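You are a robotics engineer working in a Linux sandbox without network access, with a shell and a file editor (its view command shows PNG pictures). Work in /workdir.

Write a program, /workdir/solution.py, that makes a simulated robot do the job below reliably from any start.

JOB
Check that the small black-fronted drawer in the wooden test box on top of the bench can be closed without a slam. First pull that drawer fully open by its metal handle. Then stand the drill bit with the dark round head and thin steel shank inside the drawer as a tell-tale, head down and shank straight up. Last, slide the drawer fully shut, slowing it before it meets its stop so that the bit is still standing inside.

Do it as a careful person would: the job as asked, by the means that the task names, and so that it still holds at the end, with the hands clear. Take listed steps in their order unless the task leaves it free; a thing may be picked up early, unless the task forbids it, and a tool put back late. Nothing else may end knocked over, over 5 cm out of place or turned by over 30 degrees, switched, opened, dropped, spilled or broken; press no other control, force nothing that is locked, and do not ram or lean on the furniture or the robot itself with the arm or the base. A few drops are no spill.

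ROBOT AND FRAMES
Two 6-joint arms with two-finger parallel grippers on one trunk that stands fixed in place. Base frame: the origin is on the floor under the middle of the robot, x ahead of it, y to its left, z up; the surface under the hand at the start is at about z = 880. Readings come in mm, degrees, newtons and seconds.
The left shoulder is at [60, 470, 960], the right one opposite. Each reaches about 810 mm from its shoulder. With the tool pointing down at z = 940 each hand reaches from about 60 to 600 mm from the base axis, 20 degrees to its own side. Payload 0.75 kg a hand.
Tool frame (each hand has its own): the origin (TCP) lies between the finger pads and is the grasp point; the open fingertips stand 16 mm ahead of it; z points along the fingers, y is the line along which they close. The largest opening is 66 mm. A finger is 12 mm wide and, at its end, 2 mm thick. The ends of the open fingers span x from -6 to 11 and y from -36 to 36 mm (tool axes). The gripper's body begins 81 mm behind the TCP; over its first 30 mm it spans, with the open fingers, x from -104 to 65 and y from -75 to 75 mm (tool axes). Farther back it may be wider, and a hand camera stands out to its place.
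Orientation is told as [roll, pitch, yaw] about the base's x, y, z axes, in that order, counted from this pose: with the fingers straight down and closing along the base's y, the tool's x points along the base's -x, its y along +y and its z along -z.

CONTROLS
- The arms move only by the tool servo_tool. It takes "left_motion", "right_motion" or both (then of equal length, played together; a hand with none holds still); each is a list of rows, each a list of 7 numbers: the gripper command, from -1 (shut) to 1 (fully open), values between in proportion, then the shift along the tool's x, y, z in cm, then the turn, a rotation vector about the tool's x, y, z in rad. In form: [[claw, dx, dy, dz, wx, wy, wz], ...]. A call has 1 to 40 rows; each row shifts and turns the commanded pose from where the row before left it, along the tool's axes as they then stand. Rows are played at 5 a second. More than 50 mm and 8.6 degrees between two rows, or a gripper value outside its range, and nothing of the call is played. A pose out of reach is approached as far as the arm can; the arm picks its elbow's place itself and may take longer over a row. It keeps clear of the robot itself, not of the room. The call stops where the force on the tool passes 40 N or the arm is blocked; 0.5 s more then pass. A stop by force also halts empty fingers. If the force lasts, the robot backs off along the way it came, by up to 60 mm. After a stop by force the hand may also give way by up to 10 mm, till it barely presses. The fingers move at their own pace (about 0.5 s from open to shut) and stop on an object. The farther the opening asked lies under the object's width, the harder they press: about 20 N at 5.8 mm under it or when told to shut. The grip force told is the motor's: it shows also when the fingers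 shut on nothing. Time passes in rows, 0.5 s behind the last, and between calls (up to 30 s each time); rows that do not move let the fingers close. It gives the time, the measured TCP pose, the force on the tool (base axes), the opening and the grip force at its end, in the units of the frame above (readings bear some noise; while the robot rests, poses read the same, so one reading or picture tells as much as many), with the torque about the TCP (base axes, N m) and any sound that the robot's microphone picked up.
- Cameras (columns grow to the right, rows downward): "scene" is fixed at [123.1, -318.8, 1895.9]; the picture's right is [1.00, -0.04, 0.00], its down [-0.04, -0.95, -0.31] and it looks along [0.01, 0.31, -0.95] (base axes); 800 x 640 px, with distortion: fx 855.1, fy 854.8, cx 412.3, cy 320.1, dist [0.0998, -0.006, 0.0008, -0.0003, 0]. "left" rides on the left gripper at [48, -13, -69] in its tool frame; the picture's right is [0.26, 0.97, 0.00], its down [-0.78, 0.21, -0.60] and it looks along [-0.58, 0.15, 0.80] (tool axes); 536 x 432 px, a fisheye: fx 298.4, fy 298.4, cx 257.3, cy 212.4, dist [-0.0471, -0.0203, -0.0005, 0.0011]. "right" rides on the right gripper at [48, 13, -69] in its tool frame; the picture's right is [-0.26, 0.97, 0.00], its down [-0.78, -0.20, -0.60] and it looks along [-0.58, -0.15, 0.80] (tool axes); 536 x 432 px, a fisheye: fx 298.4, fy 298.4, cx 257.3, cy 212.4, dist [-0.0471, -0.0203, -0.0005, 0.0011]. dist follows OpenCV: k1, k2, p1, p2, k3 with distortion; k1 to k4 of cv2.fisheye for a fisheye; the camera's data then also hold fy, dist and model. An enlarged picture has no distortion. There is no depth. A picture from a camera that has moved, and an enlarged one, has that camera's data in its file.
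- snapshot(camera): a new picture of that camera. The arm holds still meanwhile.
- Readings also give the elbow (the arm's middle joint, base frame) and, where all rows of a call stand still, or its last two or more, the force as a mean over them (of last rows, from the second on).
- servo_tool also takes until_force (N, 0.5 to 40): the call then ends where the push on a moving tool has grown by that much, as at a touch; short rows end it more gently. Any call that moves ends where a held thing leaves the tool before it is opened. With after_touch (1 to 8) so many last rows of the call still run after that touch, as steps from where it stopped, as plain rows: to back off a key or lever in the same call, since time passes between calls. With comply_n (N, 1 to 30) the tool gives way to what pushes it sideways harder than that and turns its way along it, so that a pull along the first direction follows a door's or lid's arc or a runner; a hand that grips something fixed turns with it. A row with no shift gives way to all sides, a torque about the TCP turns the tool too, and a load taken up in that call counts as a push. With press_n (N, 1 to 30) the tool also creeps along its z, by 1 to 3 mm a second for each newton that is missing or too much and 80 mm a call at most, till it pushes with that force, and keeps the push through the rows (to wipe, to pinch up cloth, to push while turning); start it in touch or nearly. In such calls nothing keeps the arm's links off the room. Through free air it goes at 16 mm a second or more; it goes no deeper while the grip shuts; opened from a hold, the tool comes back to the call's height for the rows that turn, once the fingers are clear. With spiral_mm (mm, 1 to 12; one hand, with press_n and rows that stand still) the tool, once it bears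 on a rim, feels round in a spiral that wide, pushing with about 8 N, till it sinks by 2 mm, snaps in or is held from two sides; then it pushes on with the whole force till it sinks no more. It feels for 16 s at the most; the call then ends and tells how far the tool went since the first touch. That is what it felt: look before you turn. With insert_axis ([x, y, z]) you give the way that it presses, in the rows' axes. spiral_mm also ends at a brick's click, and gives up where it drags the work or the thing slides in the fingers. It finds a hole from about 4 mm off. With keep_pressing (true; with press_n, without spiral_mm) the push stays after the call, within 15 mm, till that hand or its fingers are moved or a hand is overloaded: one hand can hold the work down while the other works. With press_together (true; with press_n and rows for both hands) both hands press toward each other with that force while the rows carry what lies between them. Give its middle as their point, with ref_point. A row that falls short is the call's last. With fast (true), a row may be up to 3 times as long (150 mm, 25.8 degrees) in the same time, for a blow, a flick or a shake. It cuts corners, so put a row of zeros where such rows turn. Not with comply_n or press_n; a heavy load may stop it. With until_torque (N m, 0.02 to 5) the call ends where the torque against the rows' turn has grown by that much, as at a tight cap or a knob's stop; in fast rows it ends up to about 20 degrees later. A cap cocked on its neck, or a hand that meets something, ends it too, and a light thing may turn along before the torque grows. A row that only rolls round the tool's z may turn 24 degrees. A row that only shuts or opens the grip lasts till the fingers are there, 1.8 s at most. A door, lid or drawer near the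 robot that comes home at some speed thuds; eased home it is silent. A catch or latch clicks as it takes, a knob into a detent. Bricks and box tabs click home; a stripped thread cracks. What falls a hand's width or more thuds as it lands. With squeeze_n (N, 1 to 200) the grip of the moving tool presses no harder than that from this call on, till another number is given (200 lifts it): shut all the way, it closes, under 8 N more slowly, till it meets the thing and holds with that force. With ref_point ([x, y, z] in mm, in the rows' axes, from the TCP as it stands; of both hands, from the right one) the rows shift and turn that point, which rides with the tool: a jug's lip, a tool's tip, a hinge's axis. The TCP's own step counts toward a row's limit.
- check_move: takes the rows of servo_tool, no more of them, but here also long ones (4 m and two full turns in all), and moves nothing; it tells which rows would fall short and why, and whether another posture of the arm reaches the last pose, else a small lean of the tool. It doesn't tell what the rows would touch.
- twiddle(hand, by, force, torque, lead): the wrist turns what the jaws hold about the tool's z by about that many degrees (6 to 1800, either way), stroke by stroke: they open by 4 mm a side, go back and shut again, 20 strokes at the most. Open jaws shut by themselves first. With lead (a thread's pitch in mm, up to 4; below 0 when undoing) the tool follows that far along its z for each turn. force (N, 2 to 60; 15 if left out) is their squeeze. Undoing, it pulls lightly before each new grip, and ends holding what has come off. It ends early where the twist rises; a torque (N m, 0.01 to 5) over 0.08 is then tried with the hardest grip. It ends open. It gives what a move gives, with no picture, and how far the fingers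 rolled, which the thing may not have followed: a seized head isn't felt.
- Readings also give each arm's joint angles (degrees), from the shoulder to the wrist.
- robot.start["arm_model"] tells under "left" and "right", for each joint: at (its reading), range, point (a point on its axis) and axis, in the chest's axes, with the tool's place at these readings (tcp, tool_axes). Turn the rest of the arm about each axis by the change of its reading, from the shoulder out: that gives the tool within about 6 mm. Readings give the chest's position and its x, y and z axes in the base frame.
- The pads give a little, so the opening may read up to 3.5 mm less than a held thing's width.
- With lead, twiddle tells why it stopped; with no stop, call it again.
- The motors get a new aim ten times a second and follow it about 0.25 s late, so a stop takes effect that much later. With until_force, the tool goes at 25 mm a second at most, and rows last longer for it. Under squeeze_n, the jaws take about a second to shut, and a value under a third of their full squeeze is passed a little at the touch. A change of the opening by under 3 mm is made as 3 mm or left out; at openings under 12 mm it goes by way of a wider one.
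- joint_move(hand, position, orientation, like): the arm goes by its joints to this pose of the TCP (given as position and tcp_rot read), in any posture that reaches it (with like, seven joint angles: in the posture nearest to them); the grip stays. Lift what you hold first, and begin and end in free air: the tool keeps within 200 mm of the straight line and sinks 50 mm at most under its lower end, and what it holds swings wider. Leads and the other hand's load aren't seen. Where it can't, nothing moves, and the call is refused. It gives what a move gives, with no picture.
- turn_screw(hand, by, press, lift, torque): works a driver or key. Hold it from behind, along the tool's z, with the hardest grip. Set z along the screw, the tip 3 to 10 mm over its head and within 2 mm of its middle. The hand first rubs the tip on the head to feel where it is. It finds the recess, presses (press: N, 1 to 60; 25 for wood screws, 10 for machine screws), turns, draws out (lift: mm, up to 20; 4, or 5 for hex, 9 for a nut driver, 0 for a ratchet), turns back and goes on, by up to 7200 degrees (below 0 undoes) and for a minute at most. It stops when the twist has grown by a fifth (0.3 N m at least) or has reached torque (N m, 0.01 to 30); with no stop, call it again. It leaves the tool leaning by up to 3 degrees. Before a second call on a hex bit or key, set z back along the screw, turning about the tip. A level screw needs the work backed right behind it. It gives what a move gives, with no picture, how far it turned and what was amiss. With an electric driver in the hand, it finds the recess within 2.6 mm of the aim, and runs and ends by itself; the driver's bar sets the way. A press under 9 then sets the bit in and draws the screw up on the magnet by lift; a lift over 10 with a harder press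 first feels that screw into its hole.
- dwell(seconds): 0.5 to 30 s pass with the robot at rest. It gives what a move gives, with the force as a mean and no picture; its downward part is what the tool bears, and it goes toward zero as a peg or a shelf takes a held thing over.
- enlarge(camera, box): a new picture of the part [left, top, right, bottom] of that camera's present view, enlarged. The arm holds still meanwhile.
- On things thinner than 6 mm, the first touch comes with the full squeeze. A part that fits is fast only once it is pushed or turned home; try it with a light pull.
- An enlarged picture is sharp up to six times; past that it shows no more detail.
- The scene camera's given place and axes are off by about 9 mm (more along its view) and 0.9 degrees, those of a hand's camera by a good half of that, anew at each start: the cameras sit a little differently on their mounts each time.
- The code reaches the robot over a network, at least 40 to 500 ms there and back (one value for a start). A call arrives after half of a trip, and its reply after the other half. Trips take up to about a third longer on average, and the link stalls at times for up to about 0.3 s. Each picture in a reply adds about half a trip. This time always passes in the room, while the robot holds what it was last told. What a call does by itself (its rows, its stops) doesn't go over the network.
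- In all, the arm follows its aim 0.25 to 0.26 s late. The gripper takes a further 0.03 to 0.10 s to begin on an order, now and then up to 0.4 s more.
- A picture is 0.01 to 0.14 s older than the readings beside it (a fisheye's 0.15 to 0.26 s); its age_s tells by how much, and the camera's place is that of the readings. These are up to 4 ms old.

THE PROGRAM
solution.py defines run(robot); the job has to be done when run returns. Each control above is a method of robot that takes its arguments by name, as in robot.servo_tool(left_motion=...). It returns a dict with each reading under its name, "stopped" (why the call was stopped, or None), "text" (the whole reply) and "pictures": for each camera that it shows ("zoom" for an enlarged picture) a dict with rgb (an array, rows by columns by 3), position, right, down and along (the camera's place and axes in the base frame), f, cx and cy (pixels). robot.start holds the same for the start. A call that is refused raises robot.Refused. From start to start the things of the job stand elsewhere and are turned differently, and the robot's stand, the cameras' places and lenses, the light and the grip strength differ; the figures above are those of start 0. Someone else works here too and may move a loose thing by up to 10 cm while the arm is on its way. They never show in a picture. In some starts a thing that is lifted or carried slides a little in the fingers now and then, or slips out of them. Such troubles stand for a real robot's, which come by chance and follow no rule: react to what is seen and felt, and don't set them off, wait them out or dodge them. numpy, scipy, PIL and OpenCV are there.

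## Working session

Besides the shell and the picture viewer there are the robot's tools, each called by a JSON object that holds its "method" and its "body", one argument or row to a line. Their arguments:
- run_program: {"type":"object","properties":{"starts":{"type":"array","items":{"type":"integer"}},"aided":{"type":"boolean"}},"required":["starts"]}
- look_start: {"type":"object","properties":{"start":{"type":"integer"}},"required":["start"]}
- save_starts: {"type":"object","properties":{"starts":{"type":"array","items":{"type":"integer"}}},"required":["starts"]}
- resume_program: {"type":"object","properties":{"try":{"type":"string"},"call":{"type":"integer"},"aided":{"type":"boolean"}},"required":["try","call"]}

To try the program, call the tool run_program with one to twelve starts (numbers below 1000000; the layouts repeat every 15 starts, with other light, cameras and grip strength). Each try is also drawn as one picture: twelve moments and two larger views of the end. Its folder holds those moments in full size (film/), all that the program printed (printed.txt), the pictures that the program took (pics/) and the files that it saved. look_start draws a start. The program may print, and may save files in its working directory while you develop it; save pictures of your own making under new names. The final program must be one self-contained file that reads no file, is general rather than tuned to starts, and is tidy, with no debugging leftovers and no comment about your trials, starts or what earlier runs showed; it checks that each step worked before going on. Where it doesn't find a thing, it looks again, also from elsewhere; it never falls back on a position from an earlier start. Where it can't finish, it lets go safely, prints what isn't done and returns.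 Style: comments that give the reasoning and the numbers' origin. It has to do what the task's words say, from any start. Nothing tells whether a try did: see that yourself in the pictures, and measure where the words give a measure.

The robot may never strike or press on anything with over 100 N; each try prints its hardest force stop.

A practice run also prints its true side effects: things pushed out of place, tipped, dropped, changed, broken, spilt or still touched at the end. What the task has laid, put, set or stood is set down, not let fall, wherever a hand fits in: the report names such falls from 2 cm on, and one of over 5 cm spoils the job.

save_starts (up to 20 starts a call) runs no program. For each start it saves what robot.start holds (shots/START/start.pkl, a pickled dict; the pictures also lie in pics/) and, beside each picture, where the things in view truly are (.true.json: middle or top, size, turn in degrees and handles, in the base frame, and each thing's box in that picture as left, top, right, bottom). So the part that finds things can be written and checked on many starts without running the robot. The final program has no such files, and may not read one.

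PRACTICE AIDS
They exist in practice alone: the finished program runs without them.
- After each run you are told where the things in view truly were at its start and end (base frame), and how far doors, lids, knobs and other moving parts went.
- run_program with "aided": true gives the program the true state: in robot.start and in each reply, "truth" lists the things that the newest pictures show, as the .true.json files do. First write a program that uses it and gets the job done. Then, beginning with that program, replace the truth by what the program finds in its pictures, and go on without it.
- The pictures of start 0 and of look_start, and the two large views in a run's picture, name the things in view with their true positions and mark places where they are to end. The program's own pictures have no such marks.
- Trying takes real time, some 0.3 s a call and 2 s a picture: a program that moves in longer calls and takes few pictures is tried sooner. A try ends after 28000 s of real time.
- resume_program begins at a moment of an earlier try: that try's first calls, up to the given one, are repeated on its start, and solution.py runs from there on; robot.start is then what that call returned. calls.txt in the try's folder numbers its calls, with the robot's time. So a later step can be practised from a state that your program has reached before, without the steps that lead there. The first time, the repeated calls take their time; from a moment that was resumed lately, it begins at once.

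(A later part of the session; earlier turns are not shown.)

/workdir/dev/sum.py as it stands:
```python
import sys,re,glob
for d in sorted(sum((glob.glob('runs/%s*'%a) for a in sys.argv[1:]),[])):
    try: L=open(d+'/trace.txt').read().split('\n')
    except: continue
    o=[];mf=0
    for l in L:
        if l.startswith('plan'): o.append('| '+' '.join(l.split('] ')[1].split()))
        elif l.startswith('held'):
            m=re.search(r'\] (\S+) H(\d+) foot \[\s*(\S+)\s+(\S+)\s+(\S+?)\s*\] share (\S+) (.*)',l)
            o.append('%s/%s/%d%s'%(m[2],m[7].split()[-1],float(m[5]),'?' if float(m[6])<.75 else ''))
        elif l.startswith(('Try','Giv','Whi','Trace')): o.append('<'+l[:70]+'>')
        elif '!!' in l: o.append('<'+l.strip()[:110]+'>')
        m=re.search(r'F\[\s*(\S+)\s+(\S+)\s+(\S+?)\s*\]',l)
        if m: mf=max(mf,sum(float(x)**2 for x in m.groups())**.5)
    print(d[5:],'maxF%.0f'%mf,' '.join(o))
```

```bash
cd /workdir && python3 dev/sum.py 029 | sed 's/| h[-0-9]* t[0-9]* H[0-9]* room[-0-9.]* s0 //g'
```

```text
029_start138 maxF32 44/0/-73 44/1/-32 44/2/-36 44/1/26 44/1/20 44/1/-7 44/0/-28?
029_start139 maxF38 36/0/-74 36/2/-43 36/0/-49 36/1/-45 36/4/-39 36/4/15 36/4/11 36/4/-19 36/0/-29 <!! 94 None ['heard: thud']>
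029_start140 maxF34 36/0/-72 36/2/-44 36/2/-50 36/0/-48 36/1/-43 36/5/-36 36/5/18 36/6/18 36/6/-8 37/1/-30
029_start141 maxF35 52/0/-72 52/1/-43 52/1/-42 53/1/-37 52/2/25 52/3/18 52/1/-12 52/1/-29
029_start142 maxF33 36/0/-70 36/2/-41 36/3/-33 36/2/21 36/2/16 36/3/-17 36/1/-26
029_start143 maxF34 52/1/-72 52/2/-45 52/2/-43 52/3/-37 52/3/17 52/3/14 52/2/-18 52/2/-33
029_start144 maxF33 52/1/-71? 52/1/-40? 54/1/-35 54/1/23 54/2/18 54/1/-9 54/0/-31
029_start145 maxF31 44/0/-72 44/2/-44 45/2/-45 51/1/-43 54/1/18 54/1/17 54/1/-13 54/0/-33 <!! 99 None ['heard: thud']>
029_start147 maxF30 36/0/-70 36/2/-40 37/3/-36 36/3/18 36/3/18 36/3/-8 36/0/-34 <!! 96 None ['heard: thud']>
029_start148 maxF35 36/0/-74 36/2/-47 36/2/-47 36/2/-43 36/4/-36 36/4/21 36/4/19 36/4/-12 36/1/-28 <!! 97 None ['heard: thud']> <!! 98 stopped in row 3 (left hand): the force on the tool passed its limit at 40 N (the readings are from afte>
029_start149 maxF33 36/1/-75 36/1/-35 36/5/-37 36/5/16 36/5/15 36/5/-11 36/0/-24
029_start152 maxF36 52/2/-74 52/1/-43 52/2/-56 52/1/-52 52/1/-46 53/1/-35 52/2/21 52/1/17 52/1/-12 52/0/-26
```

```bash
cd /workdir && cat src/20_arm.py
```

```text
# ---------------------------------------------------------------------------- the arms
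class Trouble(Exception):
    """A step did not work."""


class Stopped(Trouble):
    """The robot ended a move by itself."""


SHOULDERS = {"left": np.array([60, 470, 960.0]), "right": np.array([60, -470, 960.0])}
TOOL_DOWN = np.diag([-1.0, 1.0, -1.0])
WRIST_BACK = 200                 # from the TCP to the wrist's middle
STRETCH = 582                    # upper arm and forearm measure 606 together; the elbow must stay a little bent


def leaning(heading, tilt, side=0):
    """Tool axes with the fingers tilted from straight down toward a heading; they close level unless leant aside."""
    turns = [turn(np.multiply.outer(*pair)) for pair in ((heading, Z), (side, X), (tilt, -Y))]
    return turns[0] @ turns[1] @ turns[2] @ TOOL_DOWN


def camera_pose(picture):
    return np.array(picture["position"], float), np.array([picture[k] for k in ("right", "down", "along")], float).T


class Arm:
    """One arm with its camera. aim is the commanded pose; place and axes are where the soft joints got to."""

    def __init__(self, robot, name):
        self.robot, self.name = robot, name
        self.skew = np.eye(3)           # how the tool truly stands to its reading
        self.read(robot.start)
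        self.aim, self.aim_axes, self.asked_gap = self.place, self.axes, OPEN_GAP
        picture = robot.start["pictures"][name]
        eye, axes = camera_pose(picture)
        self.told_mount = self.mount = ((eye - self.place) @ self.axes, self.axes.T @ axes)
        self.mount_share, self.lightest = 0, picture["rgb"]
        self.calibrate(picture)

    def read(self, reply):
        self.place = np.array(reply[self.name + "_position"], float)
        rotation = Rotation.from_euler("xyz", reply[self.name + "_tcp_rot"], degrees=True)
        self.axes = rotation.as_matrix() @ TOOL_DOWN @ self.skew
        self.gap, self.force = reply[self.name + "_finger_gap"], norm(reply[self.name + "_contact_force"])
        self.joints = list(reply[self.name + "_joint angles"])

    def calibrate(self, picture):
        """Finds how the camera truly sits, from its view of the open fingers.

        The black fingers stay put while the room changes behind them, so the lightest of all pictures shows them best.
        """
        self.lightest = np.maximum(self.lightest, picture["rgb"])
        eye, axes = self.told_mount
        fingers = find_fingers(View(dict(picture, rgb=self.lightest), eye, axes))
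        if fingers.share() > max(0.6, self.mount_share):
            self.mount, self.mount_share = ((eye - fingers.place) @ fingers.axes, fingers.axes.T @ axes), fingers.share()

    def look(self):
        picture = self.robot.snapshot(camera=self.name)["pictures"][self.name]
        if self.mount_share < 0.95 and self.gap > OPEN_GAP - 1:
            self.calibrate(picture)
        # The camera's told pose gives the tool's at the very moment of the picture.
        eye, axes = camera_pose(picture)
        axes = Rotation.from_matrix(axes @ self.told_mount[1].T).as_matrix()
        self.place, self.axes = eye - axes @ self.told_mount[0], axes @ self.skew
        view = View(picture, self.place + self.axes @ self.mount[0], self.axes @ self.mount[1])
        view.hide_fingers(self.place, self.axes, self.gap)
        return view

    def true_up(self, fit, axes):
        """Corrects the wrist's readings by a seen thing whose true axes are known; gives where that thing then is."""
        correction = axes @ fit.axes.T
        change = self.axes.T @ correction @ self.axes
        self.skew, self.axes, self.aim_axes = self.skew @ change, self.axes @ change, self.aim_axes @ change
        return self.place + correction @ (fit.place - self.place)

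    def go(self, place=None, axes=None, gap=None, speed=140, via=()):
        """Moves the aim in straight lines (speed in mm/s), by way of the poses via, and waits till the arm has followed."""
        place = self.aim if place is None else np.array(place, float)
        axes = self.aim_axes if axes is None else axes
        self.asked_gap = self.asked_gap if gap is None else gap
        claw = 2 * self.asked_gap / OPEN_GAP - 1
        poses, rows = [(self.aim, self.aim_axes), *via, (place, axes)], []
        for (start, start_axes), (end, end_axes) in zip(poses, poses[1:]):
            shift = self.skew @ start_axes.T @ (end - start)
            spin = self.skew @ turn_of(start_axes.T @ end_axes)
            count = int(np.ceil(max(5 * norm(shift) / speed, norm(spin) / 6, 1)))       # 5 rows a second
            rows += [[claw, *(shift / count / 10 @ turn(spin * i / count)), *np.radians(spin / count)] for i in range(count)]
        rows.append([claw] + [0] * 6)
        for i in range(0, len(rows), 40):
            reply = self.robot.servo_tool(**{self.name + "_motion": np.array(rows[i:i + 40], float).tolist()})
            self.read(reply)
            if reply["stopped"]:
                self.aim, self.aim_axes = self.place, self.axes
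                raise Stopped(reply["stopped"])
        self.aim, self.aim_axes = place, axes

    def fold_to(self, place, axes):
        """Goes by the joints, which also works from a straight elbow."""
        rotation = Rotation.from_matrix(axes @ self.skew.T @ TOOL_DOWN).as_euler("xyz", degrees=True)
        reply = self.robot.joint_move(hand=self.name, position=place, orientation=rotation.tolist(), like=self.joints)
        self.read(reply)
        self.aim, self.aim_axes = self.place, self.axes
        if reply["stopped"]:
            raise Stopped(reply["stopped"])

    def lower_to(self, place, axes, gap=None, speed=70):
        """For a move downward: the joints' friction leaves the hand some 7 mm over its aim."""
        self.go(place - 7 * Z, axes, gap, speed)

    def bring(self, place, axes=None, speed=40, within=3.0):
        """Brings the hand itself to the place: the aim leads it by as much as it trails now.

        Only for moves that go on the way of the last one, since a joint that turns round first sticks.
        """
        for _ in range(3):
            self.go(self.aim + place - self.place, axes, speed=speed)
            miss = norm(place - self.place)
            if miss < within:
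                break
            if miss > 9:        # more than friction ever leaves
                raise Trouble(f"something is in the {self.name} hand's way")

    def lag(self, way):
        return (self.aim - self.place) @ way

    def feel(self, way, limit, first_step=2.5):
        """Creeps on along a way that the hand is moving already, till it meets something; tells whether it did.

        The force reading is mostly friction, but the arm is a spring of about 1.5 N/mm: a hand that falls
        6 mm further behind its aim than it was presses with some 9 N. That push is then taken back.
        """
        lags = [self.lag(way)] * 2
        for step in [first_step] + [2.5] * int((limit - first_step) / 2.5):
            try:
                self.go(self.aim + step * way, speed=10)
            except Stopped:
                return True
            push = self.lag(way) - np.median(lags)
            # Where the arm is stiffer, the reading nears the robot's own limit of 40 N sooner.
            if push > 6 or (push > 3.5 and self.force > 32):
                self.go(self.aim - push * way, speed=15)
                return True
            lags.append(self.lag(way))
        return False

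    def withdraw(self, distance):
        """Backs off along the fingers; the aim rises first, as the shoulder sticks for about 15 mm."""
        self.go(self.aim + max(0, 8 - self.lag(Z)) * Z, speed=40)
        self.go(self.aim - distance * self.aim_axes[:, 2], speed=50)


# ---------------------------------------------------------------------------- room for the hand
def box_points(low, high):
    points = grid(*[np.linspace(a, b, int((b - a) / 16) + 2) for a, b in zip(low, high)])
    return points[((points == low) | (points == high)).sum(axis=1) >= 2]


def right_hand_points(gap):
    """Points on the edges of the fingers, their rail, the motor, the camera and the wrist (tool axes)."""
    boxes = [((-32, -75, -104), (30, 75, -81)), ((-110, -22, -150), (-55, 22, -98)),
             ((42, 4, -88), (64, 22, -66)), ((-25, -30, -225), (25, 30, -104))]
    return np.vstack([finger_points(gap, -1), finger_points(gap, 1)] + [box_points(*box) for box in boxes])


# What stands fixed on the bench, as boxes in the shut drawer's frame.
MACHINES = [((44, -130, -68), (345, 130, 66)),          # test box
            ((40, -262, -68), (140, -138, 115)),        # runner tester
            ((18, -215, 15), (40, -185, 45)),           # its knob
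            ((29, -207, -35), (40, -193, -21)),         # its button
            ((-10, -565, -68), (270, -375, -38)),       # foot of the press
            ((72, -530, -38), (230, -435, 450)),        # its ram, head and lever
            ((-30, -680, -68), (80, -580, 62)),         # heater
            ((-135, 236, -68), (400, 256, 600))]        # partition


def drawer_boxes(out):
    """Handle, front and side walls of the drawer, when it stands out so far."""
    boxes = [((-5, -50, -5), (FRONT_X, 50, 5)), ((FRONT_X, -FRONT_Y, -FRONT_Z), (50, FRONT_Y, FRONT_Z)),
             ((50, WALL_Y, -38), (310, WALL_Y + 7, WALL_Z)), ((50, -WALL_Y - 7, -38), (310, -WALL_Y, WALL_Z))]
    return [(low - out * X, high - out * X) for low, high in np.array(boxes, float)]


def clearance(tcps, axes, gap, boxes, doubt):
    """The right hand's least distance to the boxes for many poses, if these may lie sideways by doubt."""
    points = right_hand_points(gap) @ np.swapaxes(axes, 1, 2) + tcps[:, None]
    least = np.full(len(tcps), np.inf)
    for low, high in boxes:
        beyond = np.maximum(low - points, points - high) - doubt * (X + Y)
        least = np.minimum(least, (norm(np.maximum(beyond, 0)) + np.minimum(beyond.max(axis=-1), 0)).min(axis=1))
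    return least


def reach_left(tcps, axes, shoulder):
    """How much further the arm could stretch."""
    return STRETCH - norm(tcps - WRIST_BACK * axes[..., 2] - shoulder)
```

```bash
cd /workdir && cat src/30_job.py
```

```text
# ---------------------------------------------------------------------------- the job
# The handle is pinched across its bar from 40 degrees off the upright: one finger goes down between bar and
# front, and the camera looks on from the left.
HANDLE_AXES = leaning(0, 40) @ turn(90 * Z)
HANDLE_PINCH = np.array([3, 0, 5.0])      # the middle of the pads (tool axes)
HANDLE_GAP = 44                           # leaves 17 mm beside the bar, and 9 mm between fingertip and front
BIT_PINCH, BIT_GAP = np.array([2, 0, 7.0]), 32
# The lower the shank is pinched, the further it can slide before it is lost. At 36 mm the fingertips
# are still 10 mm over the head; at 52 mm the hand has more room over the tray's walls.
PINCH_HEIGHTS = (36, 44, 52)
LYING_HEIGHT = 46                         # on a lying bit, a finger that leans over the head must still miss it
TILTS = np.arange(12, 51, 2.0)
MOST_ROLL = 120                           # of the wrist's 175 degrees either way; the way back then never wraps round
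LOW, HIGH = 28 - HANDLE_Z, WALL_Z + 38    # the carried bit's foot clears what lies on the bench, and the tray's wall
FREE_SPOT = np.array([-85, -190, -HANDLE_Z])        # on the bench, 43 mm from its edge and beside the drawer's way

# A way to hold the bit, whose foot is at a point of the drawer's frame, at a height on its shank.
Grip = namedtuple("Grip", "rating foot heading tilt height room side", defaults=(0,))


def persist(step, recover, tries):
    """Does a step, and after a trouble recovers and does it anew."""
    for attempt in range(1, tries + 1):
        try:
            if attempt > 1:
                recover()
            return step()
        except Trouble as trouble:
            if attempt == tries:
                raise
            print(f"Trying again: {trouble}.")


class Job:
    def __init__(self, robot):
        self.left, self.right = Arm(robot, "left"), Arm(robot, "right")
        self.frame = None       # the drawer's axes
        # Each arm's readings are off in their own way, so each keeps its own places.
        self.origin = None      # the shut drawer's handle for the right arm
        self.shut = None        # the same for the left arm
        self.handle = None      # where the handle is now, for the left arm
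        self.held = None        # the bit in the right hand's axes, while it is held
        self.picked = None      # the grip with which it was picked up
        self.pivot = None       # the point of the hand's at which its shank is pinched
        self.regrips = 0
        self.was_lying = False  # whether it lay when it was picked up
        self.may_lie = self.was_over_tray = False
        self.letdowns = []      # where a closer look did not show the bit
        self.failed_spots = []  # where it could not be set down

    def to_base(self, points):
        return np.asarray(points, float) @ self.frame.T + self.origin

    def to_drawer(self, points):
        return (points - self.origin) @ self.frame

    @property
    def out(self):
        """How far the drawer stands out."""
        return 0 if self.shut is None else (self.shut - self.handle) @ self.frame[:, 0]

    # ------------------------------------------------------------------------ getting ready
    def draw_hands_back(self):
        """Brings both hands before the bench's edge, where nothing stands in their way."""
        self.right.fold_to([190, -250, 1090], leaning(0, 15))
        left = self.left
        if left.place[1] > 340:
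            # A tall partition may stand between this hand and the box, from about 170 mm before the shoulder
            # on. Turned sideways the hand reaches only 75 mm ahead, so it passes close by the shoulder.
            left.go([115, max(left.place[1] - 130, 340), 1090], leaning(-90, 0))
            left.go([115, 250, 1090], speed=60)

    def find_drawer(self):
        left = self.left
        places = grid(np.arange(280, 600, 10), np.arange(-100, 300, 10), BENCH_Z + HANDLE_Z + np.array([-15, 0, 15]))
        for y, heading, tilt in ((140, 0, 52), (200, -15, 42), (100, 15, 45), (60, -15, 52)):
            left.go([195, y, 1085], leaning(heading, tilt))
            front = find_front(left.look(), places, np.arange(-24, 25, 8))
            if front:
                # The wrist's readings are off by up to 6 degrees, so a smaller skew says that the box stands square.
                yaw = turn_of(front.axes)[2]
                self.frame = turn((yaw if abs(yaw) > 8 else 0) * Z)
                self.origin = self.handle = left.true_up(front, self.frame)
                return
        raise Trouble("the drawer was not found")

    def take_bearings(self):
        """Shows the front to the right hand, in about the posture in which it will reach into the drawer."""
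        right = self.right
        self.left.go([170, 250, 1085])
        for place, heading in (([-110, -90, 70], 45), ([-140, -70, 80], 30)):
            right.go(self.to_base(place), self.frame @ leaning(heading, 30))
            front = fit_front(right.look(), self.origin, self.frame, 35)
            if front:
                self.origin = right.true_up(front, self.frame)
                return
        raise Trouble("the right camera did not find the drawer")

    # ------------------------------------------------------------------------ the drawer
    def see_front(self, doubt):
        front = fit_front(self.left.look(), self.handle, self.frame, doubt)
        if front:
            self.handle = self.left.true_up(front, self.frame)
        return front

    def find_front_again(self):
        """Looks for the front where it should be, then from beside and all along the drawer's way."""
        left = self.left
        if self.see_front(25):
            return
        places = self.handle + grid(np.arange(-60, 240, 8), [-15, 0, 15], [-15, 0, 15]) @ self.frame.T
        for shift in ([0, 0, 25], [-20, 30, 0]):
            left.go(left.aim + shift)
            front = find_front(left.look(), places, [turn_of(self.frame)[2]])
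            if front:
                self.handle = left.true_up(front, self.frame)
                return
        raise Trouble("the drawer's front was not seen from near")

    def handle_pose(self, back):
        axes = self.frame @ HANDLE_AXES
        # From a little below the fingers' line, the bar is seen against the black front.
        return self.handle - axes @ (HANDLE_PINCH + back * Z) - min(back / 4, 10) * Z, axes

    def grip_handle(self):
        """Closes in on the handle and aims anew from a picture at each stop, since the arm's errors change."""
        left = self.left
        left.go(*self.handle_pose(95))
        self.find_front_again()
        left.lower_to(*self.handle_pose(45), gap=HANDLE_GAP)
        self.see_front(8)
        left.lower_to(*self.handle_pose(20), speed=40)
        self.see_front(4)
        if self.shut is None:
            self.shut = self.handle
        left.bring(*self.handle_pose(0), speed=30)
        left.go(gap=0)
        self.check_handle()

    def check_handle(self):
        if not 3.5 < self.left.gap < 13:        # the 10 mm bar reads 7 to 10 between the soft pads
            raise Trouble("the handle is not in the fingers")
        self.handle = self.left.place + self.left.axes @ HANDLE_PINCH

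    def slide(self, goal):
        """Slides the held drawer to the stop at which it stands out by goal, ever more slowly."""
        left, side = self.left, self.frame[:, 1]
        sense = 1 if goal else -1
        way, strain = -sense * self.frame[:, 0], left.lag(side)
        # At 45 mm/s no jolt could tip the bit: with its heavy head that takes about 300 mm/s.
        for short_of, speed in ((160, 45), (115, 45), (70, 45), (30, 30), (10, 12)):
            step = sense * (goal - self.out) - short_of
            if step > 0:
                # Sideways the aim follows where the runners lead the hand.
                left.go(left.aim + step * way - (left.lag(side) - strain) * side, speed=speed)
                self.check_handle()
                if left.lag(way) > 22:
                    left.go(left.aim - 14 * way, speed=20)
                    raise Trouble("the drawer sticks")
        # The joints start each move with a jerk, so the drawer has to come home in the midst of one. That move
        # covers the last 10 mm, the 4 mm that pads and arm give, and 3 mm of doubt.
        stopped = left.feel(way, 45, first_step=10 if goal else 17)
        self.check_handle()
        if not stopped:
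            raise Trouble("the drawer's stop was not felt")

    def let_handle_go(self):
        left = self.left
        if self.handle is not None and norm(left.place - self.handle) < 70:
            left.go(gap=HANDLE_GAP)
            left.withdraw(85)

    def move_drawer(self, goal):
        self.grip_handle()
        if goal and self.bit_beside_way(HEAD_RADIUS + 40):
            raise Trouble("the bit may be in the drawer's way")
        self.slide(goal)
        self.let_handle_go()
        self.find_front_again()
        # Pictures of the shut drawer agree to about 1.5 mm; over its whole way the arm's errors change by up to 5 mm.
        if self.out < TRAVEL - 9 if goal else self.out > 3.5:
            raise Trouble(f"the drawer stands out by {self.out:.0f} mm")

    # ------------------------------------------------------------------------ finding the bit
    def watch_bench(self, x=-150, y=-280, heading=0):
        self.right.go(self.to_base([x, y, 140]), self.frame @ leaning(heading, 20), gap=OPEN_GAP)

    def bits_at(self, view, spots):
        # From afar a small lean can't be told from the wrist's error.
        bits = [fit_standing(view, spot, Z)._replace(axis=Z) for spot in spots]
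        if self.may_lie:
            bits += [fit_lying(view, spot, np.arange(0, 360, 30)) for spot in spots]
        return bits

    def bits_on(self, view, places):
        """What looks like the bit on those of the places that lie near enough to be seen well."""
        return self.bits_at(view, dark_spots(view, places[norm(places - view.eye) < 430], 8))

    def credit(self, bit):
        """Counts against a find that a closer look has failed to bear out."""
        return merit(bit) - 0.2 * sum(norm(bit.place - place) < 25 for place in self.letdowns)

    def look_into_tray(self):
        """The left hand reaches over the tray best. What it sees is given in the right arm's terms."""
        left = self.left
        waiting = left.aim, left.aim_axes
        left.go(left.aim + 60 * Z)
        left.go(self.shut + self.frame @ [-85, 55, 125], self.frame @ leaning(-90, 15), gap=OPEN_GAP)
        floor = grid(np.arange(-170, 50, 4), np.arange(-WALL_Y, WALL_Y, 4), [FLOOR_Z + FOOT])
        bits = self.bits_on(left.look(), floor @ self.frame.T + self.shut)
        left.go(waiting[0] + 60 * Z, waiting[1])
        left.go(waiting[0])
        return [bit._replace(place=bit.place + self.origin - self.shut) for bit in bits]

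    def find_bit(self):
        """Looks over the bench from one place after the other, and into the tray if the bit has been over it."""
        bench = self.to_base(grid(np.arange(-150, 150, 5), np.arange(-720, 50, 5), [FOOT - HANDLE_Z]))
        bits = []
        for number, lookout in enumerate(((-150, -280, 0), (-150, -480, 0), (-130, -230, 35), (-100, -380, -20))):
            self.watch_bench(*lookout)
            bits += self.bits_on(self.right.look(), bench)
            if number == 0 and self.was_over_tray:
                bits += self.look_into_tray()
            best = max((bit for bit in bits if merit(bit) > 1), key=self.credit, default=None)
            if best and self.credit(best) > (1.15 if lies(best) else 1.25):
                break
        if not best:
            raise Trouble("the bit was not found")
        return best

    def see_bit(self, bit, radius, afresh=False):
        """Finds the bit again near where it was; afresh, it may prove to point another way."""
        view = self.right.look()
        near = np.arange(-radius, radius + 1, 3)
        spots = [bit.place] + dark_spots(view, bit.place + grid(near, near, [0]), 3)
        if afresh:
            bits = self.bits_at(view, spots)
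        elif lies(bit):
            bits = [fit_lying(view, spot, heading_of(bit.axis) + np.array([-15, 0, 15])) for spot in spots]
        else:
            bits = [fit_standing(view, spot, bit.axis) for spot in spots]
        best = max((seen for seen in bits if norm(seen.place - bit.place) < radius), key=merit, default=None)
        if not best or likeness(best) < 0.85:
            self.letdowns.append(bit.place)
            raise Trouble("the bit is not where it was seen")
        return best

    # ------------------------------------------------------------------------ choosing the grip
    def outward(self, points):
        """The heading from the right shoulder to points of the drawer's frame."""
        return heading_of(points - self.to_drawer(SHOULDERS["right"]))

    def rate_poses(self, tcps, axes, out):
        """High for a hand that is far from everything, with the elbow bent. Also gives the room itself."""
        room = clearance(tcps, axes, BIT_GAP, MACHINES + drawer_boxes(out), 8)
        strain = np.maximum(16 - reach_left(tcps, axes, self.to_drawer(SHOULDERS["right"])), 0)
        return np.minimum.reduce([room, 6 + room / 3, 11 + room / 12]) - strain ** 2 / 60, room     # more counts ever less

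    def upright_grips(self, feet, headings, height, out):
        """For each tilt the best grip of the upright bit among the feet and headings."""
        foot, heading = np.repeat(feet, len(headings), axis=0), np.tile(headings, len(feet))
        best = []
        for tilt in TILTS:
            axes = leaning(heading, tilt)
            rating, room = self.rate_poses(foot + height * Z - axes @ BIT_PINCH, axes, out)
            rating -= np.abs(heading - self.outward(foot)) / 40 + abs(tilt - 26) / 8
            i = np.argmax(rating)
            best.append(Grip(rating[i], foot[i], heading[i], tilt, height, room[i]))
        return best

    def places_in_tray(self, height):
        spots = grid(np.arange(-125, -49, 15), np.arange(-44, 17, 10), [FLOOR_Z])
        spots = np.array([spot for spot in spots if all(norm(spot - failed) > 20 for failed in self.failed_spots)])
        return self.upright_grips(spots, np.arange(40, 91, 10.0), height, TRAVEL)

    @staticmethod
    def cost_of(askew):
        """A bit set down up to 10 degrees askew just rocks onto its head: it tips only from 33 degrees on."""
        return 0.6 * abs(askew) + 10 * max(abs(askew) - 10, 0)

    def grip_for_standing(self, bit):
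        """A low grip that leaves the hand much room both here and in the tray."""
        foot = np.append(self.to_drawer(bit.place)[:2], -HANDLE_Z)

        def rating(pair):
            low, high = sorted(grip.rating for grip in pair)
            return low + high / 2 - self.cost_of(pair[0].tilt - pair[1].tilt) - pair[0].height / 4

        pairs = []
        for height in PINCH_HEIGHTS:
            picks = self.upright_grips(foot[None], np.arange(-60, 91, 5.0), height, self.out)
            pairs += itertools.product(picks, self.places_in_tray(height))
        return max(pairs, key=rating)[0]

    def grip_for_lying(self, bit):
        """A grip across the shank; best one from over its tip, with the head on the camera's side."""
        head, axis = self.to_drawer(bit.place), bit.axis @ self.frame
        flip, tilt, side = grid([0, 180], np.arange(-30, 41, 5), np.arange(-20, 21, 10)).T
        roll = wrap(heading_of(axis) + flip - self.outward(head))
        heading = self.outward(head) + roll
        axes = leaning(heading, tilt, side)
        tcps = head + (LYING_HEIGHT - FOOT) * axis - axes @ BIT_PINCH
        rating, room = np.min([self.rate_poses(tcps - back * axes[..., 2], axes, self.out) for back in (0, 55, 110)], axis=0)
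        rating -= np.abs(side) / 5 + np.abs(tilt + 15) / 20 + 7 * ((flip > 0) | (tilt > 0))
        rating[(np.abs(roll) > MOST_ROLL) | ((flip > 0) & (tilt < 0))] = -np.inf
        i = np.argmax(rating)
        return Grip(rating[i], head - FOOT * axis, heading[i], tilt[i], LYING_HEIGHT, room[i], side[i])

    def choose_grip(self, bit, doubt):
        grip = self.grip_for_lying(bit) if lies(bit) else self.grip_for_standing(bit)
        if grip.room < -doubt:
            self.letdowns.append(bit.place)
            raise Trouble("there is no room for the hand at the bit")
        return grip

    # ------------------------------------------------------------------------ picking the bit up
    def bit_pose(self, bit, grip, back):
        axes = self.frame @ leaning(grip.heading, grip.tilt, grip.side)
        # Coming in a little from below keeps the head well inside the picture.
        return bit.place + (grip.height - FOOT) * bit.axis - axes @ (BIT_PINCH + back * (Z - X / 8)), axes

    def inspect(self, bit):
        """Takes a close look, from where the hand has room, at a find from afar, which may be 40 mm off."""
        grip = self.choose_grip(bit, 40)
        for back in range(110, 220, 15):
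            place, axes = self.bit_pose(bit, grip, back)
            if self.rate_poses(self.to_drawer(place)[None], (self.frame.T @ axes)[None], self.out)[1][0] > 8:
                break
        self.right.go(place, axes)
        return self.see_bit(bit, 55, afresh=True)

    def pick_bit(self):
        right = self.right
        find = self.find_bit()
        bit = self.inspect(find)
        if angle(bit.axis, find.axis) > 30:
            bit = self.inspect(bit)
        grip = self.choose_grip(bit, 14)
        # If someone moves the bit meanwhile, the hand must not follow it sideways with the fingers beside it.
        for back, radius in ((55, 24), (22, 12)):
            right.lower_to(*self.bit_pose(bit, grip, back), gap=BIT_GAP, speed=25 + back)
            bit = self.see_bit(bit, radius)
        place, axes = self.bit_pose(bit, grip, 0)
        if lies(bit):       # the fingertips have to go right down to the ground
            right.bring(place + 10 * Z, axes, speed=30)
            right.feel(-Z, 25)
        else:
            right.bring(place, axes, speed=30)
            bit = self.see_bit(bit, 9)._replace(axis=bit.axis)
            if norm(self.bit_pose(bit, grip, 0)[0] - right.place) > 3.5:
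                right.bring(*self.bit_pose(bit, grip, 0), speed=20)
        self.held = Bit((bit.place - right.place) @ right.axes, bit.axis @ right.axes)
        self.picked, self.pivot, self.was_lying = grip, None, lies(bit)
        right.go(gap=0)
        self.check_bit()
        if not lies(bit) and abs(grip.foot[1]) > FRONT_Y:
            self.origin = self.origin + (self.foot()[2] + HANDLE_Z) * Z     # the best measure of heights so far
        right.go(right.aim + 40 * Z, speed=20)
        self.check_bit()

    def holds_bit(self):
        return self.right.asked_gap == 0 and 4 < self.right.gap < 13       # the 10 mm shank reads 6 to 9

    def check_bit(self):
        """Makes sure that the bit is in the fingers, and sees how it sits there now.

        The fingers hide much of the shank, but that runs from the head to where it is pinched.
        """
        right = self.right
        view = right.look()
        if not self.holds_bit():
            raise Trouble("the bit is not in the fingers")
        # It can only slide and turn in the plane between the pads.
        heads = self.held.place + grid(np.arange(-24, 33, 2), [0], np.arange(-24, 41, 2))
        spots = [right.place + right.axes @ self.held.place] + dark_spots(view, heads @ right.axes.T + right.place, 1)
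        best = max((fit_head(view, spot, right.axes @ self.held.axis) for spot in spots), key=likeness)
        head = (best.place - right.place) @ right.axes
        if best.head < 0.6 or abs(head[1]) > 8 or norm(head - self.held.place) > 55:
            # It is before something as dark, or behind the tray's wall.
            head = self.held.place
        if self.pivot is None:
            self.pivot = head + (self.picked.height - FOOT) * self.held.axis
        self.held = Bit(head, unit(self.pivot - head))

    def held_tilt(self):
        """The hand's tilt at which the held bit is upright."""
        return np.degrees(np.arctan2(-self.held.axis[0], -self.held.axis[2]))

    def held_height(self):
        """How far from its foot the bit is pinched now."""
        return norm(self.pivot - self.held.place) + FOOT

    def foot(self):
        """Where the held bit's foot is, in the drawer's frame."""
        return self.to_drawer(self.right.place + self.right.axes @ (self.held.place - FOOT * self.held.axis))

    # ------------------------------------------------------------------------ carrying it and setting it down
    def carrying_pose(self, foot, grip):
        """The pose that puts the held bit's foot at a point; the hand leans more where the arm would not reach."""
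        for tilt in grip.tilt + np.arange(25):
            axes = self.frame @ leaning(grip.heading, tilt)
            place = self.to_base(foot) - axes @ (self.held.place - FOOT * self.held.axis)
            if reach_left(place, axes, SHOULDERS["right"]) > -4:
                break
        return place, axes

    def carry(self, foot, grip, speed, via=()):
        self.right.go(*self.carrying_pose(foot, grip), speed=speed, via=[self.carrying_pose(point, grip) for point in via])
        self.check_bit()

    def carry_beside(self, y, grip):
        """Carries the bit low over the free strip of the bench, to beside the drawer's way."""
        foot = self.foot()
        if foot[0] > -40:
            self.carry([-60, foot[1], LOW], self.picked, 80)
        self.carry([-60, y, LOW], grip, 80)

    def set_down(self, spot, grip):
        """Lowers the bit till it is felt to stand, and lets go."""
        right = self.right
        self.carry(spot + np.clip(self.foot()[2] - spot[2], 25, 40) * Z, grip, 40)
        self.carry(spot + 12 * Z, grip, 30)
        touched = right.feel(-Z, 42)
        self.check_bit()
        # The heights that the arm reads are good to about 5 mm. A touch higher up is the hand's, not the bit's.
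        if not touched or self.foot()[2] - spot[2] > 10:
            self.failed_spots.append(spot)
            raise Trouble("the bit did not come to stand")
        right.go(gap=BIT_GAP)
        right.withdraw(45)

    def right_fallen_bit(self):
        """Stands the bit, which was picked up lying, on the bench; or first lays it where a better grip is to be had."""
        right, grip = self.right, self.picked
        # At this height the hand's body passes over the machines, and out of the tray the bit clears its wall.
        height = HIGH if self.foot()[1] > -FRONT_Y else 30
        axes = self.frame @ leaning(grip.heading, max(grip.tilt, 0))
        right.go(self.to_base([*self.to_drawer(right.aim)[:2], height]), axes, speed=60)
        right.go(self.to_base([-70, -220, height]), speed=80)
        self.check_bit()
        if 0 < self.held_tilt() < 106:
            # The hand turns till it is about level; its camera then hangs before the bench's edge.
            right.go(axes=self.frame @ leaning(20, 20))
            self.set_down(FREE_SPOT, grip._replace(heading=20, tilt=self.held_tilt() - 6))
        else:
            pointing = wrap(heading_of(right.axes @ self.held.axis @ self.frame) - self.outward(FREE_SPOT))
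            grip = grip._replace(heading=grip.heading + np.clip(pointing, -90, 90) - pointing)
            right.go(axes=self.frame @ leaning(grip.heading, grip.tilt))
            right.lower_to(self.to_base([-70, -220, 32 - HANDLE_Z]), right.aim_axes)
            right.feel(-Z, 35)
            right.go(gap=BIT_GAP)
            right.withdraw(45)

    def has_slid(self):
        """Whether the bit had better be gripped anew before it is lifted high; but that is not done over and over."""
        return self.held_height() > max(self.picked.height + 8, 50) and self.foot()[1] < -WALL_Y and self.regrips < 3

    def take_bit(self):
        """Ends with the bit held upright and firmly."""
        self.right.go()
        if self.holds_bit():
            self.check_bit()
        for _ in range(6):
            if not self.holds_bit():
                self.pick_bit()
            if self.was_lying:
                self.right_fallen_bit()
            elif self.has_slid():
                self.regrips += 1
                still_there = norm(self.foot()[:2] - self.picked.foot[:2]) < 20
                grip = self.picked if still_there else self.picked._replace(foot=FREE_SPOT, heading=30)
                self.set_down(grip.foot, grip._replace(tilt=self.held_tilt()))
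            else:
                return
            self.raise_right_hand()
        raise Trouble("no good grip of the bit was had")

    def put_bit_in(self):
        self.take_bit()
        grip = max(self.places_in_tray(self.held_height()),
                   key=lambda grip: grip.rating - self.cost_of(grip.tilt - self.held_tilt()))
        over_wall = []
        if self.foot()[1] < -WALL_Y:
            self.carry_beside(-160, grip)
            if self.has_slid():
                raise Trouble("the bit slid in the fingers")
            # High over the bench a fall would do the most harm, so this stretch is short and has no halt.
            over_wall = [[-60, -150, HIGH], [-60, -70, HIGH]]
        self.was_over_tray = True
        self.carry(grip.foot + 45 * Z, grip, 130, via=over_wall)
        self.set_down(grip.foot, grip)
        self.raise_right_hand()
        self.watch_bench()
        bit = max(self.look_into_tray(), key=merit, default=None)
        if not bit or lies(bit) or likeness(bit) < 0.95:
            raise Trouble("the bit is not seen standing in the drawer")

    def raise_right_hand(self):
        """Takes the right hand up from where it is, with the bit or without."""
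        right = self.right
        if self.holds_bit():
            foot = self.foot()
            over_tray = foot[1] > -FRONT_Y and self.out > 50
            right.go(right.aim + max((HIGH if over_tray else LOW + 10) - foot[2], 0) * Z, speed=50)
        elif self.to_drawer(right.place)[2] < 110:
            right.withdraw(35)
            right.go(right.aim + max(115 - self.to_drawer(right.aim)[2], 0) * Z, speed=80)

    def after_trouble_with_bit(self):
        self.may_lie = True
        self.raise_right_hand()

    # ------------------------------------------------------------------------ the three steps
    def open_drawer(self):
        for step in (self.draw_hands_back, self.find_drawer, self.take_bearings):
            persist(step, lambda: None, 3)
        persist(self.clear_and_pull, self.let_handle_go, 4)
        self.left.go(self.left.aim + 70 * Y)

    def bit_beside_way(self, distance):
        """Whether the bit is seen on the bench within that distance of where the drawer's front will pass."""
        return not self.holds_bit() and self.to_drawer(self.find_bit().place)[1] > -(FRONT_Y + distance)

    def clear_and_pull(self):
        # The hand reaches 75 mm to either side; where the open drawer would crowd it, the bit is picked up first.
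        if self.bit_beside_way(75 + 30):
            persist(self.hold_bit_aside, self.after_trouble_with_bit, 8)
        self.move_drawer(TRAVEL)

    def hold_bit_aside(self):
        self.take_bit()
        self.carry_beside(-195, self.picked._replace(heading=55))

    def stand_bit(self):
        persist(self.put_bit_in, self.after_trouble_with_bit, 8)

    def shut_drawer(self):
        persist(lambda: self.move_drawer(0), self.let_handle_go, 4)

    def put_bit_back(self):
        if self.origin is None:
            return
        self.raise_right_hand()
        if self.holds_bit():
            grip = self.picked._replace(heading=30, tilt=self.held_tilt())
            self.carry([*FREE_SPOT[:2], max(self.foot()[2], LOW)], grip, 60)
            self.set_down(FREE_SPOT, grip)


def run(robot):
    job = Job(robot)
    steps = {"the drawer is not fully open": job.open_drawer,
             "the bit does not stand in the drawer": job.stand_bit,
             "the drawer is not shut on the bit": job.shut_drawer}
    for number, step in enumerate(steps.values()):
        try:
            step()
        except (Trouble, robot.Refused) as trouble:
            print(f"Giving up: {trouble}. Not done: {'; '.join(list(steps)[number:])}.")
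            for let_go in (job.let_handle_go, job.put_bit_back):
                try:
                    let_go()
                except (Trouble, robot.Refused) as further:
                    print(f"While letting go: {further}.")
            return
    print("The drawer was opened fully and eased shut again with the bit standing in it.")
```

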